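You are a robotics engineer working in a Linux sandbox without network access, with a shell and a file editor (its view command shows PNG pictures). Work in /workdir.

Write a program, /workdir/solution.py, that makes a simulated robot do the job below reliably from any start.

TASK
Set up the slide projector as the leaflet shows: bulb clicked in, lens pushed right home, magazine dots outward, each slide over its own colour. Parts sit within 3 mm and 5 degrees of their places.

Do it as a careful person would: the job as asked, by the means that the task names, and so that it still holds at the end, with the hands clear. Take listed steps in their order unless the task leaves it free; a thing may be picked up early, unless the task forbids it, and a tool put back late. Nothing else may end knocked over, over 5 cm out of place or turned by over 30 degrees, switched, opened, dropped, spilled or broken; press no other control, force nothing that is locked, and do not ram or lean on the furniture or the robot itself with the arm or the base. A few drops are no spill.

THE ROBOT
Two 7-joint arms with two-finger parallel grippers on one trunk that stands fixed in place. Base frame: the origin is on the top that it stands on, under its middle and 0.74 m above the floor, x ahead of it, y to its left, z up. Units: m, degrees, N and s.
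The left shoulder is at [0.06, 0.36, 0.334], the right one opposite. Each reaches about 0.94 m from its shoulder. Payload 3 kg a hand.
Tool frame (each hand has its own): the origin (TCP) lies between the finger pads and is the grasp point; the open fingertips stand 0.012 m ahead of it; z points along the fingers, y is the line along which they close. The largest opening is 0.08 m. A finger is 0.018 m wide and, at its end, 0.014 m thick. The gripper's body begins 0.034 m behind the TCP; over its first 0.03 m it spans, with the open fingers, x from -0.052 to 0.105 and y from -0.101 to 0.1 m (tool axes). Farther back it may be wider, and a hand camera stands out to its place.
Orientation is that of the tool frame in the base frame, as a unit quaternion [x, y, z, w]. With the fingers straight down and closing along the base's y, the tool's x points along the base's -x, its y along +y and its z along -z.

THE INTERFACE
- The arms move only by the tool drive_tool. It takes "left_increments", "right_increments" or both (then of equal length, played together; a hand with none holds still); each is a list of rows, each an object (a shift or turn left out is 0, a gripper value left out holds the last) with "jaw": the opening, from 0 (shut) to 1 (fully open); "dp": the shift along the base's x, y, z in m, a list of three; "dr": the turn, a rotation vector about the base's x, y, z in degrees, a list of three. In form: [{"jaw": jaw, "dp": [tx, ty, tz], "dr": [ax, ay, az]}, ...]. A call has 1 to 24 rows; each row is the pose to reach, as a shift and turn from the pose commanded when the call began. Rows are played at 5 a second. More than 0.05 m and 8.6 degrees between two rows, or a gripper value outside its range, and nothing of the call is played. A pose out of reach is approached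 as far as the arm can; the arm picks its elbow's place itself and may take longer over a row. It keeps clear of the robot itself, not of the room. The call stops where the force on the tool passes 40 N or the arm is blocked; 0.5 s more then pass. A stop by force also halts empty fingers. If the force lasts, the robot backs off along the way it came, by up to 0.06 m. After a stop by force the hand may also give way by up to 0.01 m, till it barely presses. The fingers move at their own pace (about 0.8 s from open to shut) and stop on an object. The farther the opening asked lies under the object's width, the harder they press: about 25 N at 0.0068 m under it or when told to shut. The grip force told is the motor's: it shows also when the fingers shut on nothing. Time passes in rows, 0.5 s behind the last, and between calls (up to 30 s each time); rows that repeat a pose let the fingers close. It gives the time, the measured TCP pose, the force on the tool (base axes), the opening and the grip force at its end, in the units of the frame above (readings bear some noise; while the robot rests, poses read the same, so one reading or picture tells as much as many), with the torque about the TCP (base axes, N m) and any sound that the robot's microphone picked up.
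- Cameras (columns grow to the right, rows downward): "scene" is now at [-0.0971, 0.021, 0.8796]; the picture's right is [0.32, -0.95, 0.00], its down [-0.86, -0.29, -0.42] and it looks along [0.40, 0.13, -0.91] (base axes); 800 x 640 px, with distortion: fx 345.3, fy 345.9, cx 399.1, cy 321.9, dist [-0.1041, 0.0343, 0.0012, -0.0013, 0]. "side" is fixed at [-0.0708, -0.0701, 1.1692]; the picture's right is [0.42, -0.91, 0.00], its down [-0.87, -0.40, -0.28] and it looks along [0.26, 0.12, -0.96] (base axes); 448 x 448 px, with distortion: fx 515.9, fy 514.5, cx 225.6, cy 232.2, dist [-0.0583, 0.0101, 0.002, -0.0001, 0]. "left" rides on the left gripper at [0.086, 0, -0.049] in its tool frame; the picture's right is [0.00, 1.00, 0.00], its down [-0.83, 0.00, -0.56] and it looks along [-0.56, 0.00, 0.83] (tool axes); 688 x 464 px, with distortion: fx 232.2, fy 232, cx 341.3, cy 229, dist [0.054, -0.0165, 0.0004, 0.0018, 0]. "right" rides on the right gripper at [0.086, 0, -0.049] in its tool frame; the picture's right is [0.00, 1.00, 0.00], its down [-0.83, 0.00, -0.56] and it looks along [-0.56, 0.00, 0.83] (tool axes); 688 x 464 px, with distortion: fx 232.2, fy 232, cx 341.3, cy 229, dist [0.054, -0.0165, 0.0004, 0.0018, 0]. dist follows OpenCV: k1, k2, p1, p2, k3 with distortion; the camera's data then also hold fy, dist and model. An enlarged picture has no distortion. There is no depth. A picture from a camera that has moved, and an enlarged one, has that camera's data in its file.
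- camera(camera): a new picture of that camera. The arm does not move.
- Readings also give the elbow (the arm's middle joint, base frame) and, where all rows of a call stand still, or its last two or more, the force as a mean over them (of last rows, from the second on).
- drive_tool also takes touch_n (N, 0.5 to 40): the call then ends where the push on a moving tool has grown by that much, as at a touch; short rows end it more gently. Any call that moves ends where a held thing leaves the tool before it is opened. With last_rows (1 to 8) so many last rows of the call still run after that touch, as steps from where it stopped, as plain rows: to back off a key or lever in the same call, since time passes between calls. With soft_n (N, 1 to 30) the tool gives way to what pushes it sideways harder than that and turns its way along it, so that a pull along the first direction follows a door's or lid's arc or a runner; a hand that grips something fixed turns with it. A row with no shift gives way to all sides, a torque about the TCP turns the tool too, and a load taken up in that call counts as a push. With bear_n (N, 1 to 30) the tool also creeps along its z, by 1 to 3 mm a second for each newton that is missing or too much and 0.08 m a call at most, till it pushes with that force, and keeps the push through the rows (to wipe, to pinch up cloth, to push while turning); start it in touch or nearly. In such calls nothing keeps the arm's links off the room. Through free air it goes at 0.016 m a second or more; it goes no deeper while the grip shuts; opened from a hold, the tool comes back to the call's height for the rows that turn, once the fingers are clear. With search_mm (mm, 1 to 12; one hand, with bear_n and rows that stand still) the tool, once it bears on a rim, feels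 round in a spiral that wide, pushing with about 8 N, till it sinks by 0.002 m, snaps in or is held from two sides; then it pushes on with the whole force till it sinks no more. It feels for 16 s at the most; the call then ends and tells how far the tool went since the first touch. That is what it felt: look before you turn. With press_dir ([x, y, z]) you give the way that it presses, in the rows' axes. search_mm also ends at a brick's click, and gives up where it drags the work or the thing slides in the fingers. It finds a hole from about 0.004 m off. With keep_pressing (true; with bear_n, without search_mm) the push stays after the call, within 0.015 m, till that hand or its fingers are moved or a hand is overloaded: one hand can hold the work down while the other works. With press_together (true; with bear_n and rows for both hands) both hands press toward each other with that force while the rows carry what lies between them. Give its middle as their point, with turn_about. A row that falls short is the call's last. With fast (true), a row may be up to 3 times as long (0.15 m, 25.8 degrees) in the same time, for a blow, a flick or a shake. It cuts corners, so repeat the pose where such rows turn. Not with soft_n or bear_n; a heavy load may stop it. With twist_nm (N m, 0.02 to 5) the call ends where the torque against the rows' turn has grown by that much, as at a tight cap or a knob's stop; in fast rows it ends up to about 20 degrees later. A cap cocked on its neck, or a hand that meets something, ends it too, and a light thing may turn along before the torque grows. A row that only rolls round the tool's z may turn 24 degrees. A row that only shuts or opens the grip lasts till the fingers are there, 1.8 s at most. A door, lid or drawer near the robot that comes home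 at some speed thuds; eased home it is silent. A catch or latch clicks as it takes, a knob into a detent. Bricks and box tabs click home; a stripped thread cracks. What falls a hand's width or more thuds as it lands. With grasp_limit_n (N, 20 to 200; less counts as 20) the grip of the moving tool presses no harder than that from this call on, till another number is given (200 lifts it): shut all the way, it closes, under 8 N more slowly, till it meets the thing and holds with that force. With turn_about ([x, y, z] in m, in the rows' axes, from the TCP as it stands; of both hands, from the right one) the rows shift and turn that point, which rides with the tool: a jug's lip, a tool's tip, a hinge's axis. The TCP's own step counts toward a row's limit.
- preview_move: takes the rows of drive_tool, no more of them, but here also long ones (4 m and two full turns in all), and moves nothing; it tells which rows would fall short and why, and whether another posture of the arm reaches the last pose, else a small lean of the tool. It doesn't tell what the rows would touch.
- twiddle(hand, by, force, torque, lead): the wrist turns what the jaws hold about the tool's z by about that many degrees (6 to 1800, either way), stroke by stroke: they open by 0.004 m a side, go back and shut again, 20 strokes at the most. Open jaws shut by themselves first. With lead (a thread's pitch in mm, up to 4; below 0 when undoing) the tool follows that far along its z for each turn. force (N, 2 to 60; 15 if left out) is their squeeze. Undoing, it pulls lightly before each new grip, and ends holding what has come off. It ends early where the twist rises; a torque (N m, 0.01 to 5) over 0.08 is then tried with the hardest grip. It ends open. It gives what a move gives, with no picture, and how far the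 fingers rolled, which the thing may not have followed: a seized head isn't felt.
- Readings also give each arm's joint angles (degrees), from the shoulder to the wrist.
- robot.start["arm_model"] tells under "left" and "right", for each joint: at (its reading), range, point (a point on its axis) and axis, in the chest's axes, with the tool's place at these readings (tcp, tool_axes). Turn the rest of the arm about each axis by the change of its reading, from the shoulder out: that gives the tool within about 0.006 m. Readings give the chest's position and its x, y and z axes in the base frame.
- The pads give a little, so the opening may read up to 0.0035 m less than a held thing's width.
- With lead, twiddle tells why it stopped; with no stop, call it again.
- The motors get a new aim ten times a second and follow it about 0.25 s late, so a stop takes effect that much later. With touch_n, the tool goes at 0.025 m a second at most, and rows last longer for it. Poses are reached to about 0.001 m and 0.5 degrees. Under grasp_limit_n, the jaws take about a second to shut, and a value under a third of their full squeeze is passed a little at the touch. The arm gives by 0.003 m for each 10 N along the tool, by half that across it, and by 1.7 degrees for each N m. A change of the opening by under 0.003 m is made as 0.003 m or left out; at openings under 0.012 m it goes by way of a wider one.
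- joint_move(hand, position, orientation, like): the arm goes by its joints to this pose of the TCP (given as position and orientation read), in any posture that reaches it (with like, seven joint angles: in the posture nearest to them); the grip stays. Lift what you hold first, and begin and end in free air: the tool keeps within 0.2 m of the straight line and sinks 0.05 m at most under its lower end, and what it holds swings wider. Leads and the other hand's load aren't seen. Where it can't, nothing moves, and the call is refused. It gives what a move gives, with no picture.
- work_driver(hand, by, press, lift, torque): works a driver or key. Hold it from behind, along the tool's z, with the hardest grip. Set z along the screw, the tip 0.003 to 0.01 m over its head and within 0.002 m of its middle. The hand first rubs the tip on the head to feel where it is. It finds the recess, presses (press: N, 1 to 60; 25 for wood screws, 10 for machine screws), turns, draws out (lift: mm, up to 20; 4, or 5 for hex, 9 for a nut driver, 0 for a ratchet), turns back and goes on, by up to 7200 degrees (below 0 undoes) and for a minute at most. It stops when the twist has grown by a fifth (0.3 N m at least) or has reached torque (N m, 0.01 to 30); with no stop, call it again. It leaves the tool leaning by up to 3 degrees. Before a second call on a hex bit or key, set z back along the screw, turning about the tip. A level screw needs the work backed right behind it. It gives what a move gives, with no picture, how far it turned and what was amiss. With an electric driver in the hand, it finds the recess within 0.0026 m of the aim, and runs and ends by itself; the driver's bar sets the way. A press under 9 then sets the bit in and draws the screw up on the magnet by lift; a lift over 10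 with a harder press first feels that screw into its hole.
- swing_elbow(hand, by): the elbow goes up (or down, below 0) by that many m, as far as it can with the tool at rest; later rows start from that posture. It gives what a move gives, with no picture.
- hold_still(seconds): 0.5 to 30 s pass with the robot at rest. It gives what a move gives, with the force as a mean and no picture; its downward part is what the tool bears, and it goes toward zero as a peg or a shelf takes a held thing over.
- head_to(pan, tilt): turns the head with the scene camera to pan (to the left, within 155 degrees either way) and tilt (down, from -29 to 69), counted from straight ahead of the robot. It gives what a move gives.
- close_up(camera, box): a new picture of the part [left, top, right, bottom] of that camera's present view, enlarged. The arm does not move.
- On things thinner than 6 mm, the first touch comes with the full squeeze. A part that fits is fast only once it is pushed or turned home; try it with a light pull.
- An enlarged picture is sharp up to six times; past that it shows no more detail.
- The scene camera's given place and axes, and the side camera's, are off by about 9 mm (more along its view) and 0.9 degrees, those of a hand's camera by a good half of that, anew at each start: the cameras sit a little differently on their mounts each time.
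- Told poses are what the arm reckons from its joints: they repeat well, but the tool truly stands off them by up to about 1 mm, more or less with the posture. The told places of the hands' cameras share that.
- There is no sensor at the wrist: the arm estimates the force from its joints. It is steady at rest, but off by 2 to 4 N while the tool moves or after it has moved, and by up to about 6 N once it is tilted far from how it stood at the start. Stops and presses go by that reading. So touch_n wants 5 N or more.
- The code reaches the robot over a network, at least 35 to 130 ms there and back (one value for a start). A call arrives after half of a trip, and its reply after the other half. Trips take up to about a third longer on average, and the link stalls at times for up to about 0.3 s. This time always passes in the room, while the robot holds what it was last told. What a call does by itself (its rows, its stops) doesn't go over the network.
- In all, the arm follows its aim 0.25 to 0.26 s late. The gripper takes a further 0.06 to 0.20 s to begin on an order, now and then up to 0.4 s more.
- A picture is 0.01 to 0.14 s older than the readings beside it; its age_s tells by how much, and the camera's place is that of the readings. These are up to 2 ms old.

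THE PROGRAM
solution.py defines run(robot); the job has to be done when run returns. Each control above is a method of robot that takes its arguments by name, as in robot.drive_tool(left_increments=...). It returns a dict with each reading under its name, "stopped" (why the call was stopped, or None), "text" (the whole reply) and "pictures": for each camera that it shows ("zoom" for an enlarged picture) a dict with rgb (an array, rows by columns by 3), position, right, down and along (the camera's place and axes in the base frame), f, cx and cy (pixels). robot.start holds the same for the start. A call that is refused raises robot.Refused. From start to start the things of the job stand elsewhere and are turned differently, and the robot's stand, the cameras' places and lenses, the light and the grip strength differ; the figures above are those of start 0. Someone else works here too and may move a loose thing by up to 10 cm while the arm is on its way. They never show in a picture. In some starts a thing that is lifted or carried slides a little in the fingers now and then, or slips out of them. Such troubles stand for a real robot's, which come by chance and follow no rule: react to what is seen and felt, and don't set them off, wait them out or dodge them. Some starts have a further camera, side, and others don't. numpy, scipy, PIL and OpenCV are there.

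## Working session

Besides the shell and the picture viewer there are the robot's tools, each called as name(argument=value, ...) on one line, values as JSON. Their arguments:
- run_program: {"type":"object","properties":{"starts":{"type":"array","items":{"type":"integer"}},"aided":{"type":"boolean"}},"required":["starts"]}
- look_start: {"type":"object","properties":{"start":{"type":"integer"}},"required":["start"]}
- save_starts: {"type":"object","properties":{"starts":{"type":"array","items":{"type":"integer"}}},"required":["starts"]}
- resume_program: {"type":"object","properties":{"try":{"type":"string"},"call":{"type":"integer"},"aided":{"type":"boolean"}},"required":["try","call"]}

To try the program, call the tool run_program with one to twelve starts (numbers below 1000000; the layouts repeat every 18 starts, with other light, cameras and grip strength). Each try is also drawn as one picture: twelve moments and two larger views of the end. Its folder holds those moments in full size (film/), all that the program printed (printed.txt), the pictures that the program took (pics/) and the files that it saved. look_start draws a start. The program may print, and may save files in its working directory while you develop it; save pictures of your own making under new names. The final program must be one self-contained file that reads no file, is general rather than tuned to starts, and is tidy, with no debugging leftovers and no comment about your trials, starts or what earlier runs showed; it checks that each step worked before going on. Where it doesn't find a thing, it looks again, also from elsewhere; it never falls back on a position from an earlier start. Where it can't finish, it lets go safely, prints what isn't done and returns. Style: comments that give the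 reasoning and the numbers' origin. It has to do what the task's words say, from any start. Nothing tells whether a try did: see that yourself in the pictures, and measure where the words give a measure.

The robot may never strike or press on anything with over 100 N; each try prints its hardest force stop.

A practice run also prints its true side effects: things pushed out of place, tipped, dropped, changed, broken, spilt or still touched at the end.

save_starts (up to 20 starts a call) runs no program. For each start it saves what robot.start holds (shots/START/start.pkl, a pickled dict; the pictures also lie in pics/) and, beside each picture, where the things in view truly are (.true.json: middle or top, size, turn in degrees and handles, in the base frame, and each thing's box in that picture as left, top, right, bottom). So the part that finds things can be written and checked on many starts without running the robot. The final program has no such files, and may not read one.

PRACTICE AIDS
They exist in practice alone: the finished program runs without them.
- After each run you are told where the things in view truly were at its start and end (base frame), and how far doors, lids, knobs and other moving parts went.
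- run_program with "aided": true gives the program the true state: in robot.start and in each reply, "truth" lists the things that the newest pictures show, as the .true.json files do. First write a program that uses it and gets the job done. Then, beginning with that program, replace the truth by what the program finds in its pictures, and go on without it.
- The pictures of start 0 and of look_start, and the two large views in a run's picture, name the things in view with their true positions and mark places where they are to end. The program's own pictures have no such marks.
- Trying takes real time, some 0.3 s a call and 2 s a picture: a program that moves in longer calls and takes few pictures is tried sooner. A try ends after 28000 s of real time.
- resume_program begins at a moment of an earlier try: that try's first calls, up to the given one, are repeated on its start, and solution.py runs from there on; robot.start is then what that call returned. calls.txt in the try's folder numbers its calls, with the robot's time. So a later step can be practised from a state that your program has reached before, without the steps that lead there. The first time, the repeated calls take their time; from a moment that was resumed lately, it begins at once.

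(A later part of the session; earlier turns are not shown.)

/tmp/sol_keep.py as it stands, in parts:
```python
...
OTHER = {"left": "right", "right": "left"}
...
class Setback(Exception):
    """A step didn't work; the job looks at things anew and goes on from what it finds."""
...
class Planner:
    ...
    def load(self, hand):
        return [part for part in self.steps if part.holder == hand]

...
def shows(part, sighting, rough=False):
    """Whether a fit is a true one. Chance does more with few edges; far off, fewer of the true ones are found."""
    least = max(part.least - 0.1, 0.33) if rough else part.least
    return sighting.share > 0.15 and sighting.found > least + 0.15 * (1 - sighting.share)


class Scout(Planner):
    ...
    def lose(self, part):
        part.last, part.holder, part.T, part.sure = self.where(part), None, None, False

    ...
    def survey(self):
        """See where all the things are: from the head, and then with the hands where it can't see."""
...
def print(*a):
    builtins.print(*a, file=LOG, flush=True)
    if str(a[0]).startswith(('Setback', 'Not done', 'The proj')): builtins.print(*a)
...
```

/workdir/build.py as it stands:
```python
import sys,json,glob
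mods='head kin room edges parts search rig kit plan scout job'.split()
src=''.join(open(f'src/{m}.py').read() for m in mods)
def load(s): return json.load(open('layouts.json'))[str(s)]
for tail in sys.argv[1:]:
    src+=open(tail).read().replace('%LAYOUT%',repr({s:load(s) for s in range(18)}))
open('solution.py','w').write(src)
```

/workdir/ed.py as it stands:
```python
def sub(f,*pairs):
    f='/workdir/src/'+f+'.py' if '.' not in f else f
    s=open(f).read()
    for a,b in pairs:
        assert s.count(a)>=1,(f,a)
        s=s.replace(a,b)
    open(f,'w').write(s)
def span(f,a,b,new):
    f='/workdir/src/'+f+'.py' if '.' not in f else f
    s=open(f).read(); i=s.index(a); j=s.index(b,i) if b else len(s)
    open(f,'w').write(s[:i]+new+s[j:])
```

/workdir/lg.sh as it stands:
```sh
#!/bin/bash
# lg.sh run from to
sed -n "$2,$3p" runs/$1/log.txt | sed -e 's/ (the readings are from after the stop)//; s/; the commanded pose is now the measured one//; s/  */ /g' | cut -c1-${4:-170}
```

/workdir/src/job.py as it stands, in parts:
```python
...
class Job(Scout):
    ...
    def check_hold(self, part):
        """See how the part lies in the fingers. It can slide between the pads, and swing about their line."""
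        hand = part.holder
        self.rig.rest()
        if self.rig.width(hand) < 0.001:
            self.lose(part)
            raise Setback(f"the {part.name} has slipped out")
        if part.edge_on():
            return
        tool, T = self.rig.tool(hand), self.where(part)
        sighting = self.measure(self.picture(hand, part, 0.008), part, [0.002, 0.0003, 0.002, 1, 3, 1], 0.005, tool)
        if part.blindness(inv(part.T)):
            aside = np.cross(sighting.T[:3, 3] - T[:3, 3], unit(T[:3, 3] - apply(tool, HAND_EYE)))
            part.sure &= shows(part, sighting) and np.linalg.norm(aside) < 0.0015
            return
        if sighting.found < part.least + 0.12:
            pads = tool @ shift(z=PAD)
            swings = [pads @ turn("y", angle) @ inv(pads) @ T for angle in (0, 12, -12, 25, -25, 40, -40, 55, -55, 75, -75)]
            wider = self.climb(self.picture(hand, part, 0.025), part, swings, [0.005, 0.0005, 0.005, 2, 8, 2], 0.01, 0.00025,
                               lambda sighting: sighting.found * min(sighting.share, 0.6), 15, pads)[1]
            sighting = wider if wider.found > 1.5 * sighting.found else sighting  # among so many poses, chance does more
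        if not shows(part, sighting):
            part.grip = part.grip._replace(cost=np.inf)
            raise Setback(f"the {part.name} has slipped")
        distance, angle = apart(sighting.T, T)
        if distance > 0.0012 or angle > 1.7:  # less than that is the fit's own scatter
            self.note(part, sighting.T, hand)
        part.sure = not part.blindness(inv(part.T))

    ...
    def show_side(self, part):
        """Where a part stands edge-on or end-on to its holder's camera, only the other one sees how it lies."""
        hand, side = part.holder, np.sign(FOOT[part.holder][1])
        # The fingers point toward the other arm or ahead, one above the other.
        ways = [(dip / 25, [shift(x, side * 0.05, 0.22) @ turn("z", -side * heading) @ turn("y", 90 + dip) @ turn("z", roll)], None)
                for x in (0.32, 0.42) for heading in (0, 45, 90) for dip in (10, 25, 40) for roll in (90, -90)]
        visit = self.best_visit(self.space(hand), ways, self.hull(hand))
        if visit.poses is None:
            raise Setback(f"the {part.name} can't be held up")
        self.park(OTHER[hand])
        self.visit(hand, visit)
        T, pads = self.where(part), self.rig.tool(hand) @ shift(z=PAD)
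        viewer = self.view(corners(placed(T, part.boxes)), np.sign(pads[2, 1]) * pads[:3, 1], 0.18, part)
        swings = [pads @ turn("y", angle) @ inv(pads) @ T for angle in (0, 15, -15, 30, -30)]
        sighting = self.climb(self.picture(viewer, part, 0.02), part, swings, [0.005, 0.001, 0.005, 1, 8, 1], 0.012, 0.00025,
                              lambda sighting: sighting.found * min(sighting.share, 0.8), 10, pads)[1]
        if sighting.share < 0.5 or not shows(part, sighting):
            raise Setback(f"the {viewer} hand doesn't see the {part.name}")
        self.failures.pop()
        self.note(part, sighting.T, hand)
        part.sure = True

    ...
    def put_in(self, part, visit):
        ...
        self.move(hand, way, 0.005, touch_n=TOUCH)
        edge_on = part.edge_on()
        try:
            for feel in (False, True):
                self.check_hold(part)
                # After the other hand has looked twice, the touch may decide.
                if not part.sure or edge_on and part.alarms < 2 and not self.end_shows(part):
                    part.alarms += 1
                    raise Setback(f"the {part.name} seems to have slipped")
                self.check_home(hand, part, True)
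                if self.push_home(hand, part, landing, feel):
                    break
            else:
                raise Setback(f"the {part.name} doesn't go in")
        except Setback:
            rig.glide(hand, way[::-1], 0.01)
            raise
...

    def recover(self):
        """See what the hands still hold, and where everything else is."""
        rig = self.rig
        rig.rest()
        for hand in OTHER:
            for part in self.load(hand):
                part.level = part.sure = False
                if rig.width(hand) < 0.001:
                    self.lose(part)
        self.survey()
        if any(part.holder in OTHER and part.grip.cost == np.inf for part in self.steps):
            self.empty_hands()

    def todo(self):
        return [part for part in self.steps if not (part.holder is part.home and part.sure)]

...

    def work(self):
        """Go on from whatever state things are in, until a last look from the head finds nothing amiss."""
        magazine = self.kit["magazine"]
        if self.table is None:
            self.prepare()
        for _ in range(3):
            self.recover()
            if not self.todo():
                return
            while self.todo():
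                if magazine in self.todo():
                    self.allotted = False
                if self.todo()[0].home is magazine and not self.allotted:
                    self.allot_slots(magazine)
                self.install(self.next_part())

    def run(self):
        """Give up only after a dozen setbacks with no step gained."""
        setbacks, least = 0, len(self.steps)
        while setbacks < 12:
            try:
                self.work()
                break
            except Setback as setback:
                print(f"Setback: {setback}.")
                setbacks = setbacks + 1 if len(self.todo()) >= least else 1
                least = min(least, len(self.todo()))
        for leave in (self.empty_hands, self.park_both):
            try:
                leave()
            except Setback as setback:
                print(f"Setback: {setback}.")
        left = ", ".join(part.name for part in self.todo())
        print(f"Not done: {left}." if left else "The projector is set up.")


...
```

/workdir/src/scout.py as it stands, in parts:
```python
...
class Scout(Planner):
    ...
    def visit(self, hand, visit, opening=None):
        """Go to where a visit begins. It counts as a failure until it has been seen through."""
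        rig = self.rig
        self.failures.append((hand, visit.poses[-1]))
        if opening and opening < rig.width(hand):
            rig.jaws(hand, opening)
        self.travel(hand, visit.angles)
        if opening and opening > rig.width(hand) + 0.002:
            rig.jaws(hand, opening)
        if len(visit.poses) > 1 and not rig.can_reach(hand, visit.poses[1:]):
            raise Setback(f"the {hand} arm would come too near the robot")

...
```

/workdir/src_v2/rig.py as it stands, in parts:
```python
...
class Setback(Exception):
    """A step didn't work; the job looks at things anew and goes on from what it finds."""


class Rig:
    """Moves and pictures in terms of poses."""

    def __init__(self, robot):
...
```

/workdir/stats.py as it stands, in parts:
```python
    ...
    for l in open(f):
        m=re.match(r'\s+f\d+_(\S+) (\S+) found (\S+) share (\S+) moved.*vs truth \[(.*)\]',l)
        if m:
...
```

```bash
cd /workdir && ./lg.sh 042_start209 20 100 190; python3 - <<'E'
import pickle,glob
for f in sorted(glob.glob('runs/04[2]*/s*.pkl')+glob.glob('runs/03[34]*/s*.pkl')):
    d=pickle.load(open(f,'rb')); 
    print(f.split('/')[1], d['area'])
E
```

```text
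 > drive_tool 83.0 stopped in row 10 (left hand): TOUCH
 f007_bulb refine found 0.68 share 1.00 moved [-1.1 -0.5 0.9] [-0.1 0.2 0.2] vs truth [-1.1 -0.5 0.9]
 plan_pick -> bulb 6.79 left grip w28 c3.1 visit 1.5 [-45. 28. 10. 133. -14. -5. 0.]
 f008_bulb refine found 0.79 share 1.00 moved [-0.4 0. -0.9] [ 0. -0.1 -0.2] vs truth [-1.5 -0.5 -0.1]
 grasp -> width 27.0
 f009_bulb check_hold found 0.66 share 1.00 moved [-1.6 0. 0.8] [ 0. -0.5 0. ] vs truth [0.3 0.7 0.5]
 put_in bulb visit 2.2 [-30. 12. 14. 146. 44. 78. 19.] t 105 real 164
 f010_bulb check_hold found 0.38 share 1.00 moved [ 0.6 -0. 1.1] [-0. -0.6 -0. ] vs truth [ 0.5 -0.1 4.2]
 f011_projector check_home found 0.54 share 0.87 moved [ 0.6 -3.1 0.7] [-0.3 0.1 -0.1] vs truth [ 0.2 -0.6 1.1]
 f012_bulb check_hold found 0.36 share 1.00 moved [ 0.5 -0. 1.2] [-0. -0.6 -0.1] vs truth [0.4 0.1 3.8]
Setback: the bulb seems to have slipped.
 recover t 119 real 178
 survey t 120 real 179
 overview -> True
 survey -> leaflet [580 251 1]; projector [317 219 1] d1; cover [396 547 1] d3; magazine [ 587 -106 0] d2; lens [431 16 23] d8; red slide [ 311 -130 29] d2; blue slide [ 317 -166 29] d1; yel
== install bulb t 125 real 189
 f013_bulb check_hold found 0.45 share 1.00 moved [-0. -0. 1.3] [-0. -0.8 -0.1] vs truth [-3.2 0.2 1.6]
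 show_side bulb t 125 real 190
 f014_bulb climb10 w0.505 found 0.63 share 0.84 moved [-1.4 -0.1 4.9] [ 1.1 1.8 -0.5] vs truth [-1. 0.4 0.7]
 put_in bulb visit 5.2 [ -6. 3. -13. 157. 63. 72. 19.] t 139 real 205
 f015_bulb check_hold found 0.57 share 1.00 moved [-1. -0. 0.] [ 0. -0.2 -0.1] vs truth [ 0.5 -0.1 0.2]
 f016_projector check_home found 0.53 share 0.89 moved [ 0.3 -0.1 -0.2] [-0. -0. -0.] vs truth [ 0.5 -0.7 0.8]
 f017_bulb check_hold found 0.58 share 1.00 moved [-0.8 -0. -0. ] [ 0. -0.1 -0. ] vs truth [ 0.3 -0.3 0.7]
 f018_projector check_home found 0.53 share 0.81 moved [-0.2 0.4 0.2] [0. 0. 0.] vs truth [ 0.3 -0.3 1.1]
 > drive_tool 162.6 stopped in row 5 (left hand): TOUCH
 > drive_tool 164.9 heard: snap
 > drive_tool 164.9 stopped in row 8 (left hand): TOUCH
 push_home -> True off [ 0.1 -0.1 0.8] force [2.6, -1.7, -1.0]
 f019_projector check_home found 0.52 share 0.81 moved [-0.2 -0.1 0.1] [ 0. -0. -0.1] vs truth [ 0.1 -0.4 1.1]
 f020_bulb put_in found 0.60 share 0.95 moved [-0.2 0.5 0.5] [ 0. -0.1 -0. ] vs truth [0.2 0.2 0.8]
== install condenser t 169 real 232
 plan_pick -> condenser 11.9 left grip w10 c4.0 visit 4.6 [-20. -1. -2. 158. -8. 59. -6.]
 f021_condenser refine found 0.64 share 0.92 moved [ 2.6 -3.3 0.1] [0. 0.1 6.4] vs truth [ 3.3 0.8 -0. ]
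 f022_condenser climb4 w0.826 found 0.83 share 0.87 moved [-4. -1.1 0.1] [-0. -0. 1.1] vs truth [-0.6 -0.4 0. ]
 plan_pick -> condenser 10.6 left grip w10 c4.0 visit 3.5 [-12. -1. -13. 157. -5. 59. -3.]
 f023_condenser refine found 0.83 share 0.87 moved [-0.1 -0.2 0. ] [-0. 0. -0.9] vs truth [-0.7 -0.6 0. ]
 f024_cover refine found 0.56 share 0.23 moved [ 6.1 4.8 -0.7] [-0.3 0.2 -0. ] vs truth [7.5 7.8 0.1]
 f025_cover climb4 w0.562 found 0.56 share 0.23 moved [ 0.1 0. -0.1] [ 0. -0. -0.] vs truth [7.7 7.8 0. ]
 f026_heat_filter refine found 0.85 share 0.63 moved [-1.5 -2.3 0.5] [ 0. 0.1 -0.7] vs truth [-0.3 -0. 0.4]
 grasp -> width 9.5
 put_in condenser visit 3.1 [ 5. 2. 11. 140. 2. 74. 3.] t 194 real 252
 f027_projector check_home found 0.65 share 0.84 moved [-1.1 0.9 -0.5] [0. 0.1 0.1] vs truth [-1. 0.5 0.6]
 f028_condenser end True at -1.2 max 0.36 found 0.00 share 0.00 moved [-0. 0. 0.] [0. 0. 0.] vs truth [-1.1 0.4 0.2]
 f029_projector check_home found 0.62 share 0.52 moved [ 0.2 -0.2 0. ] [-0. -0. 0.] vs truth [-0.8 0.4 0.6]
 > drive_tool 208.8 stopped in row 8 (left hand): TOUCH
 push_home -> True off [ 0.3 -0. -0.2] force [0.3, -0.6, -0.7]
 f030_projector check_home found 0.60 share 0.65 moved [-0. -0.4 0.5] [ 0. -0. 0.] vs truth [-0.8 -0.1 1.1]
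 inspect condenser t 213 real 267
 f031_condenser refine found 0.84 share 0.82 moved [ 1.2 0.8 -0. ] [0.5 0.4 0.3] vs truth [-0. 0.7 1. ]
== install heat filter t 219 real 272
 plan_pick -> heat filter 26.5 left grip w5 c4.0 visit 2.0 [-17. 10. 0. 147. -0. 70. -0.]
 > unlike [ 17. 0. -17. -0. 0. 0. -0.]
 f032_heat_filter refine found 0.86 share 0.59 moved [ 0.1 0. -0.3] [-0.1 -0.1 -0.1] vs truth [-0.2 0. 0.1]
 grasp -> width 4.3
 hand_over heat filter grip w5 c4.0 visit 6.1 [103. -51. -69. 152. 40. 22. -81.] visit 2.5 [ 49. -24. -29. 149. 69. 60. -98.] t 239 real 291
 f033_heat_filter hand_over found 0.51 share 1.00 moved [ 0.5 -0.2 -0.4] [-0.2 1. -0.5] vs truth [ -4. 15.7 -11.7]
 grasp -> width 4.6
 hand_over heat filter grip w52 c0.1 visit 8.1 [ 25. -15. 3. 154. 109. 66. -68.] visit 5.3 [ 36. -23. -20. 159. 95. 66. -156.] t 266 real 312
 f034_heat_filter hand_over found 0.33 share 0.87 moved [-0.5 -1.3 -3.4] [-0.5 -0.1 -0.6] vs truth [-4.5 18.7 -7.6]
Setback: the left hand doesn't see the heat filter.
 recover t 284 real 324
 survey t 284 real 324
 overview -> True
 survey -> leaflet [580 251 1]; projector [316 220 1] d1; cover [396 547 1] d3; magazine [ 587 -106 0] d2; lens [431 16 23] d8; red slide [ 311 -130 29] d2; blue slide [ 317 -166 29] d1; yel
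== install heat filter t 298 real 345
 show_side heat filter t 298 real 345
 f035_heat_filter climb10 w0.706 found 0.92 share 0.76 moved [-12.9 0.4 -17.9] [-0.1 22.1 0.1] vs truth [-0.4 1. -0.3]
 hand_over heat filter grip w52 c0.1 visit 6.1 [ 61. -15. -30. 149. 96. 57. 28.] visit 3.6 [-26. -26. 37. 154. 94. 89. -55.] t 316 real 373
 f036_heat_filter hand_over found 0.87 share 0.83 moved [-1.1 0.4 0.8] [ 0. 0. -0.6] vs truth [-1.5 -0.4 0.1]
 grasp -> width 51.3
 f037_heat_filter check_hold found 0.88 share 0.81 moved [-1.2 0. -0. ] [0. 0. 0.1] vs truth [ 0.4 -0.5 0.4]
 put_in heat filter visit 4.9 [ 38. -18. -11. 164. -27. 42. -51.] t 352 real 399
 f038_heat_filter check_hold found 0.83 share 0.81 moved [-1.3 0. 0. ] [0.1 0.2 0.1] vs truth [ 0.1 0.5 -0.1]
 f039_projector check_home found 0.60 share 0.74 moved [ 0.8 1.5 -0.9] [ 0.1 -0. 0. ] vs truth [-0. 1.5 0.1]
 f040_heat_filter check_hold found 0.84 share 0.81 moved [-0.2 0. 0.1] [0. 0.2 0.1] vs truth [-0.3 0.1 -0.4]
 f041_projector check_home found 0.62 share 0.47 moved [ 0.2 -0.6 -0. ] [-0. -0. 0.] vs truth [0.2 0.9 0.1]
 > drive_tool 376.6 stopped in row 9 (left hand): TOUCH
 push_home -> True off [ 0.3 0.3 -0.1] force [-1.2, -0.7, 0.6]
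 f042_projector check_home found 0.70 share 0.64 moved [-0.4 0.4 0.2] [-0. 0. -0.] vs truth [-0.2 1.3 0.3]
 f043_heat_filter put_in found 0.87 share 0.88 moved [ 0.2 -0.1 0.7] [ 0.4 -0.1 -0. ] vs truth [-0.4 0.7 1. ]
== install cover t 381 real 427
033_start107 (array([-0.03      , -0.67563677]), array([0.74463351, 0.67933266]))
033_start107 (array([-0.03      , -0.67563677]), array([0.74463351, 0.67933266]))
033_start107 (array([-0.03      , -0.67563677]), array([0.74463351, 0.67933266]))
033_start107 (array([-0.03      , -0.67563677]), array([0.74463351, 0.67933266]))
033_start54 (array([-0.03      , -0.52155757]), array([0.69429897, 0.8       ]))
033_start57 (array([-0.03      , -0.56586986]), array([0.74190367, 0.77563512]))
033_start57 (array([-0.03      , -0.56586986]), array([0.74190367, 0.77563512]))
033_start57 (array([-0.03      , -0.56586986]), array([0.74190367, 0.77563512]))
033_start57 (array([-0.03      , -0.56586986]), array([0.74190367, 0.77563512]))
033_start57 (array([-0.03      , -0.56586986]), array([0.74190367, 0.77563512]))
033_start57 (array([-0.03      , -0.56586986]), array([0.74190367, 0.77563512]))
033_start57 (array([-0.03      , -0.56586986]), array([0.74190367, 0.77563512]))
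033_start57 (array([-0.03      , -0.56586986]), array([0.74190367, 0.77563512]))
033_start57 (array([-0.03      , -0.56586986]), array([0.74190367, 0.77563512]))
033_start6 (array([-0.03, -0.8 ]), array([0.74801998, 0.47663105]))
033_start6 (array([-0.03, -0.8 ]), array([0.74801998, 0.47663105]))
033_start6 (array([-0.03, -0.8 ]), array([0.74801998, 0.47663105]))
033_start6 (array([-0.03, -0.8 ]), array([0.74801998, 0.47663105]))
033_start75 (array([-0.03      , -0.56306631]), array([0.73692556, 0.77963326]))
033_start75 (array([-0.03      , -0.56306631]), array([0.73692556, 0.77963326]))
033_start75 (array([-0.03      , -0.56306631]), array([0.73692556, 0.77963326]))
033_start75 (array([-0.03      , -0.56306631]), array([0.73692556, 0.77963326]))
033_start75 (array([-0.03      , -0.56306631]), array([0.73692556, 0.77963326]))
033_start75 (array([-0.03      , -0.56306631]), array([0.73692556, 0.77963326]))
033_start75 (array([-0.03      , -0.56306631]), array([0.73692556, 0.77963326]))
033_start75 (array([-0.03      , -0.56306631]), array([0.73692556, 0.77963326]))
033_start88 (array([-0.03      , -0.52589614]), array([0.69263433, 0.8       ]))
034_start109 (array([-0.03      , -0.67686069]), array([0.74423113, 0.67329982]))
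034_start109 (array([-0.03      , -0.67686069]), array([0.74423113, 0.67329982]))
034_start130 (array([-0.03      , -0.62075493]), array([0.69673326, 0.72640482]))
034_start170 (array([-0.03      , -0.47242849]), array([0.73740879, 0.8       ]))
034_start57 (array([-0.03      , -0.56562005]), array([0.7419576 , 0.77718329]))
034_start57 (array([-0.03      , -0.56562005]), array([0.7419576 , 0.77718329]))
042_start200 (array([-0.03      , -0.47744169]), array([0.74894609, 0.8       ]))
042_start200 (array([-0.03      , -0.47744169]), array([0.74894609, 0.8       ]))
042_start205 (array([-0.03      , -0.57486176]), array([0.6452719, 0.7800592]))
042_start207 (array([-0.03      , -0.67153265]), array([0.73887798, 0.67398358]))
042_start207 (array([-0.03      , -0.67153265]), array([0.73887798, 0.67398358]))
042_start207 (array([-0.03      , -0.67153265]), array([0.73887798, 0.67398358]))
042_start207 (array([-0.03      , -0.67153265]), array([0.73887798, 0.67398358]))
042_start207 (array([-0.03      , -0.67153265]), array([0.73887798, 0.67398358]))
042_start207 (array([-0.03      , -0.67153265]), array([0.73887798, 0.67398358]))
042_start208 (array([-0.03     , -0.5220379]), array([0.74190924, 0.8       ]))
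042_start208 (array([-0.03     , -0.5220379]), array([0.74190924, 0.8       ]))
042_start208 (array([-0.03     , -0.5220379]), array([0.74190924, 0.8       ]))
042_start208 (array([-0.03     , -0.5220379]), array([0.74190924, 0.8       ]))
042_start208 (array([-0.03     , -0.5220379]), array([0.74190924, 0.8       ]))
042_start208 (array([-0.03     , -0.5220379]), array([0.74190924, 0.8       ]))
042_start208 (array([-0.03     , -0.5220379]), array([0.74190924, 0.8       ]))
042_start208 (array([-0.03     , -0.5220379]), array([0.74190924, 0.8       ]))
042_start208 (array([-0.03     , -0.5220379]), array([0.74190924, 0.8       ]))
042_start208 (array([-0.03     , -0.5220379]), array([0.74190924, 0.8       ]))
042_start208 (array([-0.03     , -0.5220379]), array([0.74190924, 0.8       ]))
042_start208 (array([-0.03     , -0.5220379]), array([0.74190924, 0.8       ]))
042_start208 (array([-0.03     , -0.5220379]), array([0.74190924, 0.8       ]))
042_start208 (array([-0.03     , -0.5220379]), array([0.74190924, 0.8       ]))
042_start208 (array([-0.03     , -0.5220379]), array([0.74190924, 0.8       ]))
042_start208 (array([-0.03     , -0.5220379]), array([0.74190924, 0.8       ]))
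042_start208 (array([-0.03     , -0.5220379]), array([0.74190924, 0.8       ]))
042_start208 (array([-0.03     , -0.5220379]), array([0.74190924, 0.8       ]))
042_start209 (array([-0.03      , -0.47540824]), array([0.75080516, 0.8       ]))
042_start209 (array([-0.03      , -0.47540824]), array([0.75080516, 0.8       ]))
042_start209 (array([-0.03      , -0.47540824]), array([0.75080516, 0.8       ]))
042_start210 (array([-0.03      , -0.66620266]), array([0.73509945, 0.67507854]))
042_start210 (array([-0.03      , -0.66620266]), array([0.73509945, 0.67507854]))
042_start212 (array([-0.03      , -0.62452778]), array([0.69348828, 0.73065355]))
```

```bash
cd /workdir && grep -h " hand_over found" runs/03[0-4]*/log.txt runs/042*/log.txt | sed 's/moved.*vs truth//' | awk '{print $4, $6, $1, $7,$8,$9,$10}' | sort -n | head -20; grep -h " hand_over found" runs/03[0-4]*/log.txt runs/042*/log.txt | wc -l; grep -h "^Setback" runs/03[0-4]*/log.txt runs/042*/log.txt | sed -E 's/(red|white|blue|yellow|green) slide/slide/; s/(left|right) (arm|hand)/X \2/' | cut -c1-80 | sort | uniq -c | sort -rn
```

```text
0.33 0.87 f034_heat_filter [-4.5 18.7 -7.6] 
0.51 1.00 f033_heat_filter [ -4. 15.7 -11.7]
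0.72 1.00 f019_condenser [ 0.4 1.5 -0.2]
0.76 0.77 f088_white_slide [ 0. -2. -0.2]
0.80 0.76 f095_white_slide [ 0.5 0.9 -0.4]
0.81 0.87 f017_condenser [ 0.2 0.2 -0.
0.81 1.00 f096_white_slide [0. 0.4 1.1] 
0.82 0.87 f093_white_slide [-0.4 -0.1 -0.2] 
0.83 0.87 f124_white_slide [ 0.6 -0. -0.1]
0.84 0.82 f092_white_slide [-0.3 0.6 0. ]
0.84 0.86 f044_heat_filter [-0.4 1.2 -1.2] 
0.84 0.87 f087_yellow_slide [0.8 0.1 0.1] 
0.84 0.88 f018_condenser [-0.6 -0.4 -0.3] 
0.84 0.89 f020_condenser [ 0.3 -1. 0.3]
0.86 0.77 f099_red_slide [ 0.1 -0.1 -0.4]
0.86 0.86 f089_red_slide [ 0.1 -0.2 0.5]
0.86 0.88 f045_heat_filter [ 0.7 -0.9 -0.9]
0.87 0.78 f095_blue_slide [-0.6 0.6 0.3] 
0.87 0.83 f036_heat_filter [-1.5 -0.4 0.1] 
0.87 0.83 f123_white_slide [-0.7 -0.7 -0.9] 
35
     21 Setback: the slide seems to have slipped.
     15 Setback: no hand has room to take the slide.
     13 Setback: there is no room to set the bulb down.
     12 Setback: the bulb seems to have slipped.
     11 Setback: the fingers missed the lens.
     11 Setback: the X arm would come too near the robot.
     10 Setback: the bulb doesn't go in.
      6 Setback: the magazine isn't to be seen.
      5 Setback: the magazine isn't where it was.
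      5 Setback: the condenser seems to have slipped.
      5 Setback: the X arm didn't get there: stopped (right hand): the held thing left t
      4 Setback: something is in the way of the fingers at the lens.
      2 Setback: the slide has slipped out.
      2 Setback: the bulb isn't where it was.
      2 Setback: the X hand didn't get there: stopped in row 8 (right hand): the held th
      2 Setback: the X arm finds no way.
      2 Setback: something is in the way of the fingers at the slide.
      1 Setback: the slide isn't right home.
      1 Setback: the projector isn't where it was.
      1 Setback: the lens isn't where it was.
      1 Setback: the lens doesn't go in.
      1 Setback: the heat filter seems to have slipped.
      1 Setback: the fingers missed the slide.
      1 Setback: the fingers missed the cover.
      1 Setback: the condenser isn't to be seen.
      1 Setback: the bulb isn't to be seen.
      1 Setback: the bulb has slipped.
      1 Setback: the X hand doesn't see the heat filter.
      1 Setback: the X hand doesn't see the bulb.
      1 Setback: the X hand didn't get there: stopped in row 8 (left hand): the held thi
      1 Setback: the X hand didn't get there: stopped in row 7 (right hand): the held th
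      1 Setback: the X hand didn't get there: stopped in row 7 (left hand): the held thi
      1 Setback: the X hand didn't get there: stopped in row 6 (right hand): the held th
      1 Setback: the X hand didn't get there: stopped in row 5 (right hand): the held th
      1 Setback: the X hand didn't get there: stopped in row 13 (left hand): the force o
      1 Setback: the X hand didn't get there: stopped in row 12 (right hand): the force 
      1 Setback: the X hand didn't get there: stopped in row 11 (left hand): the force o
      1 Setback: the X arm didn't get there: stopped (left hand): the held thing left th
      1 Setback: the X arm didn't get there: row 8 (row 8: joint 6 at its end (1 is at t
```

```bash
cd /workdir && cp -r src src_v3 && python3 - <<'E'
from ed import *
sub('rig',('''    """A step didn't work; the job looks at things anew and goes on from what it finds."""
''','''    """A step didn't work; the job looks at things anew and goes on from what it finds."""


class Hitch(Setback):
    """A setback that has left the things on the table as they were."""
'''))
sub('scout',('''raise Setback(f"the {hand} arm would come too near the robot")''','''raise Hitch(f"the {hand} arm would come too near the robot")'''))
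sub('job',('''raise Setback(f"the {part.name} has slipped")''','''raise Hitch(f"the {part.name} has slipped")'''),
('''raise Setback(f"the {viewer} hand doesn't see the {part.name}")''','''raise Hitch(f"the {viewer} hand doesn't see the {part.name}")'''),
('''        if not shows(part, sighting):
            raise Setback(f"the {taker} hand doesn't see the {part.name}")''','''        if not shows(part, sighting) or sighting.found < 0.62:  # so close and in free air, a true fit finds over 0.7
            raise Hitch(f"the {taker} hand doesn't see the {part.name}")'''),
('''raise Setback(f"the {part.name} seems to have slipped")''','''raise Hitch(f"the {part.name} seems to have slipped")'''),
('''    def recover(self):
        """See what the hands still hold, and where everything else is."""''','''    def recover(self, undisturbed):
        """See what the hands still hold, and where everything else is."""'''),
('''                    self.lose(part)
        self.survey()
''','''                    self.lose(part)
        # A survey takes the hands out past the table's edge, which is no place for a load if it can be helped.
        if not (undisturbed and any(self.load(hand) for hand in OTHER)):
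            self.survey()
'''),
('''    def work(self):''','''    def work(self, undisturbed):'''),
('''            self.recover()
''','''            self.recover(undisturbed)
'''),
('''        setbacks, least = 0, len(self.steps)
''','''        setbacks, least, undisturbed = 0, len(self.steps), False
'''),
('''                self.work()
''','''                self.work(undisturbed)
'''),
('''                least = min(least, len(self.todo()))
''','''                least = min(least, len(self.todo()))
                undisturbed = isinstance(setback, Hitch) and setbacks < 5
'''))
E
python3 build.py devtail.py; grep -h -B3 "held thing left\|heard: .*thud" runs/0[234]*/log.txt | grep -c "held thing left"; for f in runs/0[234]*/log.txt; do awk -v f=$f '/^== install/{p=$3" "$4} /^ +> .*held thing left/{print f, p}' $f; done
```

```text
40
runs/024_start6/log.txt lens t
runs/024_start6/log.txt magazine t
runs/024_start9/log.txt heat filter
runs/028_start2/log.txt magazine t
runs/028_start6/log.txt white slide
runs/028_start6/log.txt green slide
runs/028_start6/log.txt green slide
runs/030_start16/log.txt heat filter
runs/030_start16/log.txt heat filter
runs/030_start17/log.txt lens t
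runs/030_start17/log.txt magazine t
runs/030_start17/log.txt magazine t
runs/031_start17/log.txt lens t
runs/031_start17/log.txt white slide
runs/032_start14/log.txt heat filter
runs/032_start14/log.txt magazine t
runs/033_start57/log.txt blue slide
runs/033_start6/log.txt blue slide
runs/034_start170/log.txt magazine t
runs/034_start57/log.txt magazine t
runs/042_start207/log.txt green slide
```

run_program(starts=[216,217,219,220,221,222,224,226,232,233], aided=true)

```text
start 216: the program ran to its end; ended at 735 s after 473 calls; force stops 0; side effects: none; picture: runs/044_start216/film.png
truly, at the start (base frame, m): slide projector middle [0.215, 0.152, 0.059], turned -6.0 degrees; condenser lens middle [0.21, 0.4, 0.03], turned -82.0 degrees; heat filter middle [0.216, 0.356, 0.03], turned -82.0 degrees; lamp house cover middle [0.343, 0.424, 0.048], turned -12.0 degrees; projection lens middle [0.347, -0.053, 0.028], turned -145.0 degrees; slide magazine middle [0.382, -0.212, 0.014], turned 105.0 degrees; red slide middle [0.189, -0.155, 0.029], turned -62.0 degrees; white slide middle [0.138, -0.06, 0.029], turned -62.0 degrees; blue slide middle [0.206, -0.187, 0.029], turned -62.0 degrees; yellow slide middle [0.155, -0.092, 0.029], turned -62.0 degrees; green slide middle [0.172, -0.124, 0.029], turned -62.0 degrees; projector bulb middle [0.315, 0.535, 0.014], turned 85.0 degrees; lamp block middle [0.21, 0.495, 0.01], turned -90.0 degrees; glass rack middle [0.213, 0.378, 0.01], turned -82.0 degrees
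truly, at the end (base frame, m): slide projector middle [0.275, 0.163, 0.059], turned -7.0 degrees; condenser lens middle [0.226, 0.211, 0.084], turned -7.0 degrees; heat filter middle [0.261, 0.206, 0.084], turned -7.0 degrees; lamp house cover middle [0.226, 0.211, 0.098], turned 173.0 degrees; projection lens middle [0.354, 0.196, 0.083], turned -6.0 degrees; slide magazine middle [0.268, 0.108, 0.064], turned -7.0 degrees; red slide middle [0.224, 0.112, 0.079], turned -6.0 degrees; white slide middle [0.247, 0.112, 0.079], turned -6.0 degrees; blue slide middle [0.268, 0.108, 0.079], turned -7.0 degrees; yellow slide middle [0.29, 0.106, 0.079], turned -7.0 degrees; green slide middle [0.311, 0.102, 0.079], turned -7.0 degrees; projector bulb middle [0.187, 0.215, 0.088], turned -57.0 degrees; lamp block middle [0.21, 0.495, 0.01], turned -90.0 degrees
The projector is set up.

start 217: the program ran to its end; ended at 690 s after 460 calls; force stops 0; side effects: none; picture: runs/044_start217/film.png
truly, at the start (base frame, m): slide projector middle [0.288, 0.007, 0.059], turned -74.0 degrees; condenser lens middle [0.256, 0.244, 0.03], turned -93.0 degrees; heat filter middle [0.254, 0.2, 0.03], turned -93.0 degrees; lamp house cover middle [0.367, 0.328, 0.048], turned -89.0 degrees; projection lens middle [0.356, -0.192, 0.023], turned 94.0 degrees; slide magazine middle [0.385, -0.448, 0.014], turned 116.0 degrees; red slide middle [0.262, -0.344, 0.029], turned -71.0 degrees; white slide middle [0.226, -0.242, 0.029], turned -71.0 degrees; blue slide middle [0.274, -0.378, 0.029], turned -71.0 degrees; yellow slide middle [0.238, -0.276, 0.029], turned -71.0 degrees; green slide middle [0.25, -0.31, 0.029], turned -71.0 degrees; projector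 bulb middle [0.176, 0.28, 0.014], turned 34.0 degrees; leaflet middle [0.588, -0.028, 0.133], turned -88.0 degrees; lens cradle middle [0.425, -0.225, 0.008], turned -90.0 degrees; slide rack middle [0.25, -0.31, 0.009], turned -71.0 degrees; glass rack middle [0.255, 0.222, 0.01], turned -93.0 degrees
truly, at the end (base frame, m): slide projector middle [0.288, 0.007, 0.059], turned -74.0 degrees; condenser lens middle [0.315, 0.071, 0.084], turned -74.0 degrees; heat filter middle [0.324, 0.035, 0.084], turned -74.0 degrees; lamp house cover middle [0.314, 0.071, 0.098], turned -74.0 degrees; projection lens middle [0.349, -0.054, 0.083], turned -74.0 degrees; slide magazine middle [0.236, -0.008, 0.064], turned -74.0 degrees; red slide middle [0.224, 0.035, 0.079], turned -75.0 degrees; white slide middle [0.229, 0.013, 0.079], turned -75.0 degrees; blue slide middle [0.236, -0.008, 0.079], turned -74.0 degrees; yellow slide middle [0.241, -0.029, 0.079], turned -75.0 degrees; green slide middle [0.248, -0.05, 0.079], turned -75.0 degrees; projector bulb middle [0.303, 0.108, 0.088], turned 58.0 degrees
Setback: the left arm would come too near the robot.
The projector is set up.

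start 219: the program ran to its end; ended at 869 s after 539 calls; force stops 0; side effects: none; picture: runs/044_start219/film.png
truly, at the start (base frame, m): slide projector middle [0.331, 0.11, 0.059], turned -107.0 degrees; condenser lens middle [0.188, 0.349, 0.03], turned -57.0 degrees; heat filter middle [0.211, 0.312, 0.03], turned -57.0 degrees; lamp house cover middle [0.44, 0.365, 0.048], turned 116.0 degrees; projection lens middle [0.363, -0.119, 0.028], turned 176.0 degrees; slide magazine middle [0.466, -0.329, 0.014], turned 71.0 degrees; red slide middle [0.209, -0.178, 0.029], turned -120.0 degrees; white slide middle [0.263, -0.084, 0.029], turned -120.0 degrees; blue slide middle [0.191, -0.209, 0.029], turned -120.0 degrees; yellow slide middle [0.245, -0.115, 0.029], turned -120.0 degrees; green slide middle [0.227, -0.147, 0.029], turned -120.0 degrees; projector bulb middle [0.336, 0.467, 0.014], turned -13.0 degrees; leaflet middle [0.641, 0.078, 0.133], turned -94.0 degrees; lamp block middle [0.271, 0.46, 0.01], turned -121.0 degrees; glass rack middle [0.2, 0.33, 0.01], turned -57.0 degrees
truly, at the end (base frame, m): slide projector middle [0.331, 0.11, 0.059], turned -107.0 degrees; condenser lens middle [0.387, 0.15, 0.084], turned -107.0 degrees; heat filter middle [0.376, 0.115, 0.084], turned -107.0 degrees; lamp house cover middle [0.387, 0.151, 0.098], turned 73.0 degrees; projection lens middle [0.349, 0.026, 0.083], turned -107.0 degrees; slide magazine middle [0.281, 0.126, 0.064], turned -107.0 degrees; red slide middle [0.294, 0.168, 0.079], turned -107.0 degrees; white slide middle [0.288, 0.146, 0.079], turned -107.0 degrees; blue slide middle [0.282, 0.126, 0.079], turned 73.0 degrees; yellow slide middle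 [0.275, 0.104, 0.079], turned -107.0 degrees; green slide middle [0.269, 0.083, 0.079], turned -107.0 degrees; projector bulb middle [0.399, 0.187, 0.088], turned 33.0 degrees; lamp block middle [0.271, 0.46, 0.01], turned -121.0 degrees
Setback: something is in the way of the fingers at the magazine.
Setback: the left arm didn't get there: stopped in row 18 (left hand): the held thing left the tool; the commanded pose is now the measured one.
The projector is set up.

start 220: the program ran to its end; ended at 877 s after 585 calls; force stops 0; side effects: none; picture: runs/044_start220/film.png
truly, at the start (base frame, m): slide projector middle [0.2, 0.019, 0.059], turned 10.0 degrees; condenser lens middle [0.218, 0.247, 0.03], turned -104.0 degrees; heat filter middle [0.207, 0.204, 0.03], turned -104.0 degrees; lamp house cover middle [0.321, 0.271, 0.048], turned -89.0 degrees; projection lens middle [0.333, -0.193, 0.03], turned -79.0 degrees; slide magazine middle [0.459, -0.253, 0.014], turned -12.0 degrees; red slide middle [0.241, -0.255, 0.029], turned -73.0 degrees; white slide middle [0.209, -0.152, 0.029], turned -73.0 degrees; blue slide middle [0.251, -0.289, 0.029], turned -73.0 degrees; yellow slide middle [0.22, -0.186, 0.029], turned -73.0 degrees; green slide middle [0.23, -0.22, 0.029], turned -73.0 degrees; projector bulb middle [0.332, 0.445, 0.014], turned 127.0 degrees; leaflet middle [0.519, 0.062, 0.133], turned -90.0 degrees; lens cradle middle [0.334, -0.197, 0.008], turned -79.0 degrees; slide rack middle [0.23, -0.22, 0.009], turned -73.0 degrees
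truly, at the end (base frame, m): slide projector middle [0.2, 0.019, 0.059], turned 10.0 degrees; condenser lens middle [0.14, 0.051, 0.084], turned 10.0 degrees; heat filter middle [0.175, 0.058, 0.084], turned 10.0 degrees; lamp house cover middle [0.139, 0.051, 0.098], turned -170.0 degrees; projection lens middle [0.267, 0.073, 0.083], turned 10.0 degrees; slide magazine middle [0.21, -0.035, 0.064], turned 10.0 degrees; red slide middle [0.166, -0.042, 0.079], turned 10.0 degrees; white slide middle [0.188, -0.039, 0.079], turned 10.0 degrees; blue slide middle [0.21, -0.036, 0.079], turned 10.0 degrees; yellow slide middle [0.231, -0.031, 0.079], turned 10.0 degrees; green slide middle [0.253, -0.028, 0.079], turned 10.0 degrees; projector bulb middle [0.101, 0.044, 0.088], turned 74.0 degrees
Setback: the right hand didn't get there: stopped in row 6 (right hand): the held thing left the tool; the commanded pose is now the measured one.
Setback: the red slide seems to have slipped.
The projector is set up.

start 221: the program ran to its end; ended at 922 s after 547 calls; force stops 0; side effects: none; picture: runs/044_start221/film.png
truly, at the start (base frame, m): slide projector middle [0.253, -0.03, 0.059], turned 4.0 degrees; condenser lens middle [0.205, 0.252, 0.03], turned -115.0 degrees; heat filter middle [0.186, 0.213, 0.03], turned -115.0 degrees; lamp house cover middle [0.393, 0.203, 0.048], turned -77.0 degrees; projection lens middle [0.518, -0.281, 0.023], turned 64.0 degrees; slide magazine middle [0.409, -0.422, 0.014], turned -63.0 degrees; red slide middle [0.267, -0.294, 0.029], turned -93.0 degrees; white slide middle [0.272, -0.186, 0.029], turned -93.0 degrees; blue slide middle [0.266, -0.33, 0.029], turned -93.0 degrees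; yellow slide middle [0.271, -0.222, 0.029], turned -93.0 degrees; green slide middle [0.269, -0.258, 0.029], turned -93.0 degrees; projector bulb middle [0.39, 0.378, 0.014], turned 172.0 degrees; leaflet middle [0.627, 0.027, 0.133], turned -95.0 degrees; lens cradle middle [0.425, -0.225, 0.008], turned -90.0 degrees; slide rack middle [0.269, -0.258, 0.009], turned -93.0 degrees
truly, at the end (base frame, m): slide projector middle [0.253, -0.03, 0.059], turned 4.0 degrees; condenser lens middle [0.196, 0.009, 0.084], turned 4.0 degrees; heat filter middle [0.232, 0.011, 0.084], turned 4.0 degrees; lamp house cover middle [0.195, 0.008, 0.098], turned 4.0 degrees; projection lens middle [0.325, 0.017, 0.083], turned 4.0 degrees; slide magazine middle [0.256, -0.084, 0.064], turned 4.0 degrees; red slide middle [0.213, -0.088, 0.079], turned 4.0 degrees; white slide middle [0.234, -0.086, 0.079], turned 4.0 degrees; blue slide middle [0.256, -0.084, 0.079], turned 4.0 degrees; yellow slide middle [0.279, -0.081, 0.079], turned 4.0 degrees; green slide middle [0.301, -0.081, 0.079], turned 4.0 degrees; projector bulb middle [0.157, 0.006, 0.088], turned -28.0 degrees
Setback: the condenser seems to have slipped.
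Setback: the left hand didn't get there: stopped in row 8 (left hand): the held thing left the tool; the commanded pose is now the measured one.
Setback: the left hand didn't get there: stopped in row 8 (left hand): the held thing left the tool; the commanded pose is now the measured one.
The projector is set up.

start 222: the program ran to its end; ended at 861 s after 556 calls; force stops 0; side effects: none; picture: runs/044_start222/film.png
truly, at the start (base frame, m): slide projector middle [0.309, -0.217, 0.059], turned -93.0 degrees; condenser lens middle [0.18, 0.016, 0.03], turned -108.0 degrees; heat filter middle [0.167, -0.026, 0.03], turned -108.0 degrees; lamp house cover middle [0.373, 0.08, 0.048], turned 81.0 degrees; projection lens middle [0.5, -0.444, 0.023], turned 91.0 degrees; slide magazine middle [0.448, -0.571, 0.014], turned 59.0 degrees; red slide middle [0.271, -0.519, 0.029], turned -85.0 degrees; white slide middle [0.261, -0.412, 0.029], turned -85.0 degrees; blue slide middle [0.275, -0.555, 0.029], turned -85.0 degrees; yellow slide middle [0.265, -0.448, 0.029], turned -85.0 degrees; green slide middle [0.268, -0.483, 0.029], turned -85.0 degrees; projector bulb middle [0.111, 0.185, 0.014], turned -165.0 degrees; leaflet middle [0.611, -0.172, 0.133], turned -88.0 degrees; lens cradle middle [0.425, -0.425, 0.008], turned -90.0 degrees; slide rack middle [0.268, -0.483, 0.009], turned -85.0 degrees
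truly, at the end (base frame, m): slide projector middle [0.309, -0.217, 0.059], turned -93.0 degrees; condenser lens middle [0.354, -0.164, 0.084], turned -93.0 degrees; heat filter middle [0.352, -0.2, 0.084], turned -92.0 degrees; lamp house cover middle [0.353, -0.163, 0.098], turned 88.0 degrees; projection lens middle [0.347, -0.293, 0.083], turned -92.0 degrees; slide magazine middle [0.255, -0.215, 0.064], turned -92.0 degrees; red slide middle [0.256, -0.171, 0.079], turned -92.0 degrees; white slide middle [0.255, -0.193, 0.079], turned -92.0 degrees; blue slide middle [0.254, -0.215, 0.079], turned -92.0 degrees; yellow slide middle [0.253, -0.237, 0.079], turned -92.0 degrees; green slide middle [0.254, -0.258, 0.079], turned -92.0 degrees; projector bulb middle [0.355, -0.126, 0.088], turned 52.0 degrees; slide rack middle [0.268, -0.484, 0.009], turned -85.0 degrees; lens cradle middle [0.425, -0.425, 0.008], turned -90.0 degrees
The projector is set up.

start 224: the program ran to its end; ended at 632 s after 434 calls; force stops 0; side effects: none; picture: runs/044_start224/film.png
truly, at the start (base frame, m): slide projector middle [0.287, 0.183, 0.059], turned -8.0 degrees; condenser lens middle [0.257, 0.405, 0.03], turned -57.0 degrees; heat filter middle [0.281, 0.368, 0.03], turned -57.0 degrees; lamp house cover middle [0.412, 0.446, 0.048], turned -62.0 degrees; projection lens middle [0.463, -0.007, 0.03], turned -93.0 degrees; slide magazine middle [0.387, -0.141, 0.014], turned 21.0 degrees; red slide middle [0.25, -0.096, 0.029], turned -62.0 degrees; white slide middle [0.199, -0.001, 0.029], turned -62.0 degrees; blue slide middle [0.267, -0.128, 0.029], turned -62.0 degrees; yellow slide middle [0.216, -0.032, 0.029], turned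 -62.0 degrees; green slide middle [0.233, -0.064, 0.029], turned -62.0 degrees; projector bulb middle [0.136, 0.537, 0.014], turned 153.0 degrees; lamp block middle [0.26, 0.545, 0.01], turned -90.0 degrees; glass rack middle [0.269, 0.387, 0.01], turned -57.0 degrees; lens cradle middle [0.463, -0.011, 0.008], turned -93.0 degrees; leaflet middle [0.631, 0.257, 0.133], turned -92.0 degrees
truly, at the end (base frame, m): slide projector middle [0.287, 0.183, 0.059], turned -8.0 degrees; condenser lens middle [0.239, 0.232, 0.084], turned -8.0 degrees; heat filter middle [0.275, 0.227, 0.084], turned -8.0 degrees; lamp house cover middle [0.239, 0.232, 0.098], turned -8.0 degrees; projection lens middle [0.367, 0.214, 0.083], turned -8.0 degrees; slide magazine middle [0.281, 0.129, 0.064], turned -8.0 degrees; red slide middle [0.237, 0.135, 0.079], turned -8.0 degrees; white slide middle [0.259, 0.133, 0.079], turned -8.0 degrees; blue slide middle [0.281, 0.13, 0.079], turned -8.0 degrees; yellow slide middle [0.303, 0.127, 0.079], turned -8.0 degrees; green slide middle [0.325, 0.122, 0.079], turned -8.0 degrees; projector bulb middle [0.201, 0.237, 0.088], turned -44.0 degrees; lamp block middle [0.26, 0.545, 0.01], turned -90.0 degrees; glass rack middle [0.269, 0.387, 0.01], turned -57.0 degrees
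Setback: the blue slide seems to have slipped.
The projector is set up.

start 226: the program ran to its end; ended at 639 s after 418 calls; force stops 0; side effects: none; picture: runs/044_start226/film.png
truly, at the start (base frame, m): slide projector middle [0.293, 0.167, 0.059], turned -100.0 degrees; condenser lens middle [0.197, 0.397, 0.03], turned -98.0 degrees; heat filter middle [0.191, 0.353, 0.03], turned -98.0 degrees; lamp house cover middle [0.388, 0.451, 0.048], turned -168.0 degrees; projection lens middle [0.472, 0.02, 0.023], turned -10.0 degrees; slide magazine middle [0.546, -0.215, 0.014], turned 114.0 degrees; red slide middle [0.28, -0.171, 0.029], turned -104.0 degrees; white slide middle [0.307, -0.066, 0.029], turned -104.0 degrees; blue slide middle [0.272, -0.206, 0.029], turned -104.0 degrees; yellow slide middle [0.298, -0.101, 0.029], turned -104.0 degrees; green slide middle [0.289, -0.136, 0.029], turned -104.0 degrees; projector bulb middle [0.325, 0.581, 0.014], turned -95.0 degrees; lamp block middle [0.26, 0.495, 0.01], turned -90.0 degrees; leaflet middle [0.628, 0.206, 0.133], turned -90.0 degrees; glass rack middle [0.194, 0.375, 0.01], turned -98.0 degrees
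truly, at the end (base frame, m): slide projector middle [0.293, 0.167, 0.059], turned -100.0 degrees; condenser lens middle [0.343, 0.213, 0.084], turned -99.0 degrees; heat filter middle [0.337, 0.177, 0.084], turned -100.0 degrees; lamp house cover middle [0.344, 0.214, 0.098], turned 80.0 degrees; projection lens middle [0.322, 0.086, 0.083], turned -99.0 degrees; slide magazine middle [0.239, 0.175, 0.064], turned -100.0 degrees; red slide middle [0.246, 0.219, 0.079], turned -100.0 degrees; white slide middle [0.243, 0.197, 0.079], turned -100.0 degrees; blue slide middle [0.239, 0.175, 0.079], turned -100.0 degrees; yellow slide middle [0.236, 0.153, 0.079], turned -100.0 degrees; green slide middle [0.233, 0.132, 0.079], turned -100.0 degrees; projector bulb middle [0.349, 0.251, 0.088], turned -3.0 degrees; lamp block middle [0.26, 0.495, 0.01], turned -90.0 degrees
The projector is set up.

start 232: the program ran to its end; ended at 885 s after 579 calls; force stops 0; side effects: none; picture: runs/044_start232/film.png
truly, at the start (base frame, m): slide projector middle [0.301, 0.177, 0.059], turned -88.0 degrees; condenser lens middle [0.232, 0.393, 0.03], turned -106.0 degrees; heat filter middle [0.22, 0.351, 0.03], turned -106.0 degrees; lamp house cover middle [0.36, 0.434, 0.048], turned 100.0 degrees; projection lens middle [0.403, -0.007, 0.022], turned 100.0 degrees; slide magazine middle [0.302, -0.242, 0.014], turned 69.0 degrees; red slide middle [0.255, -0.097, 0.029], turned -114.0 degrees; white slide middle [0.3, 0.001, 0.029], turned -114.0 degrees; blue slide middle [0.241, -0.13, 0.029], turned -114.0 degrees; yellow slide middle [0.285, -0.032, 0.029], turned -114.0 degrees; green slide middle [0.27, -0.064, 0.029], turned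 -114.0 degrees; leaflet middle [0.565, 0.153, 0.133], turned -87.0 degrees; lens cradle middle [0.374, -0.077, 0.008], turned -90.0 degrees; slide rack middle [0.27, -0.064, 0.009], turned -114.0 degrees; lamp block middle [0.21, 0.495, 0.01], turned -90.0 degrees; glass rack middle [0.226, 0.372, 0.01], turned -106.0 degrees
truly, at the end (base frame, m): slide projector middle [0.301, 0.177, 0.059], turned -88.0 degrees; condenser lens middle [0.342, 0.232, 0.084], turned -88.0 degrees; heat filter middle [0.341, 0.195, 0.084], turned -89.0 degrees; lamp house cover middle [0.341, 0.232, 0.098], turned 92.0 degrees; projection lens middle [0.345, 0.102, 0.083], turned -88.0 degrees; slide magazine middle [0.246, 0.176, 0.064], turned -88.0 degrees; red slide middle [0.244, 0.22, 0.079], turned -88.0 degrees; white slide middle [0.244, 0.198, 0.079], turned -89.0 degrees; blue slide middle [0.245, 0.176, 0.079], turned -88.0 degrees; yellow slide middle [0.247, 0.154, 0.079], turned -88.0 degrees; green slide middle [0.248, 0.132, 0.079], turned -88.0 degrees; lamp block middle [0.21, 0.495, 0.01], turned -90.0 degrees
Setback: the right hand didn't get there: stopped in row 7 (right hand): the held thing left the tool; the commanded pose is now the measured one.
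The projector is set up.

start 233: the program ran to its end; ended at 731 s after 466 calls; force stops 0; side effects: none; picture: runs/044_start233/film.png
truly, at the start (base frame, m): slide projector middle [0.3, 0.009, 0.059], turned 175.0 degrees; condenser lens middle [0.322, 0.255, 0.03], turned -107.0 degrees; heat filter middle [0.309, 0.213, 0.03], turned -107.0 degrees; lamp house cover middle [0.502, 0.288, 0.048], turned -150.0 degrees; projection lens middle [0.369, -0.177, 0.023], turned -94.0 degrees; slide magazine middle [0.462, -0.397, 0.014], turned 171.0 degrees; red slide middle [0.224, -0.318, 0.029], turned -124.0 degrees; white slide middle [0.285, -0.229, 0.029], turned -124.0 degrees; blue slide middle [0.204, -0.348, 0.029], turned -124.0 degrees; yellow slide middle [0.265, -0.259, 0.029], turned -124.0 degrees; green slide middle [0.244, -0.289, 0.029], turned -124.0 degrees; projector bulb middle [0.079, 0.202, 0.014], turned 110.0 degrees; leaflet middle [0.598, -0.052, 0.133], turned -83.0 degrees; lens cradle middle [0.425, -0.225, 0.008], turned -90.0 degrees; glass rack middle [0.315, 0.234, 0.01], turned -107.0 degrees; lamp block middle [0.26, 0.345, 0.01], turned -90.0 degrees
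truly, at the end (base frame, m): slide projector middle [0.3, 0.009, 0.059], turned 175.0 degrees; condenser lens middle [0.35, -0.038, 0.084], turned 175.0 degrees; heat filter middle [0.315, -0.035, 0.084], turned 175.0 degrees; lamp house cover middle [0.351, -0.037, 0.098], turned 175.0 degrees; projection lens middle [0.222, -0.027, 0.083], turned 175.0 degrees; slide magazine middle [0.304, 0.064, 0.064], turned 175.0 degrees; red slide middle [0.348, 0.06, 0.079], turned 175.0 degrees; white slide middle [0.326, 0.061, 0.079], turned 175.0 degrees; blue slide middle [0.304, 0.065, 0.079], turned -5.0 degrees; yellow slide middle [0.282, 0.065, 0.079], turned 175.0 degrees; green slide middle [0.26, 0.068, 0.079], turned 175.0 degrees; projector bulb middle [0.389, -0.041, 0.088], turned -43.0 degrees
Setback: the left arm finds no way.
The projector is set up.
```

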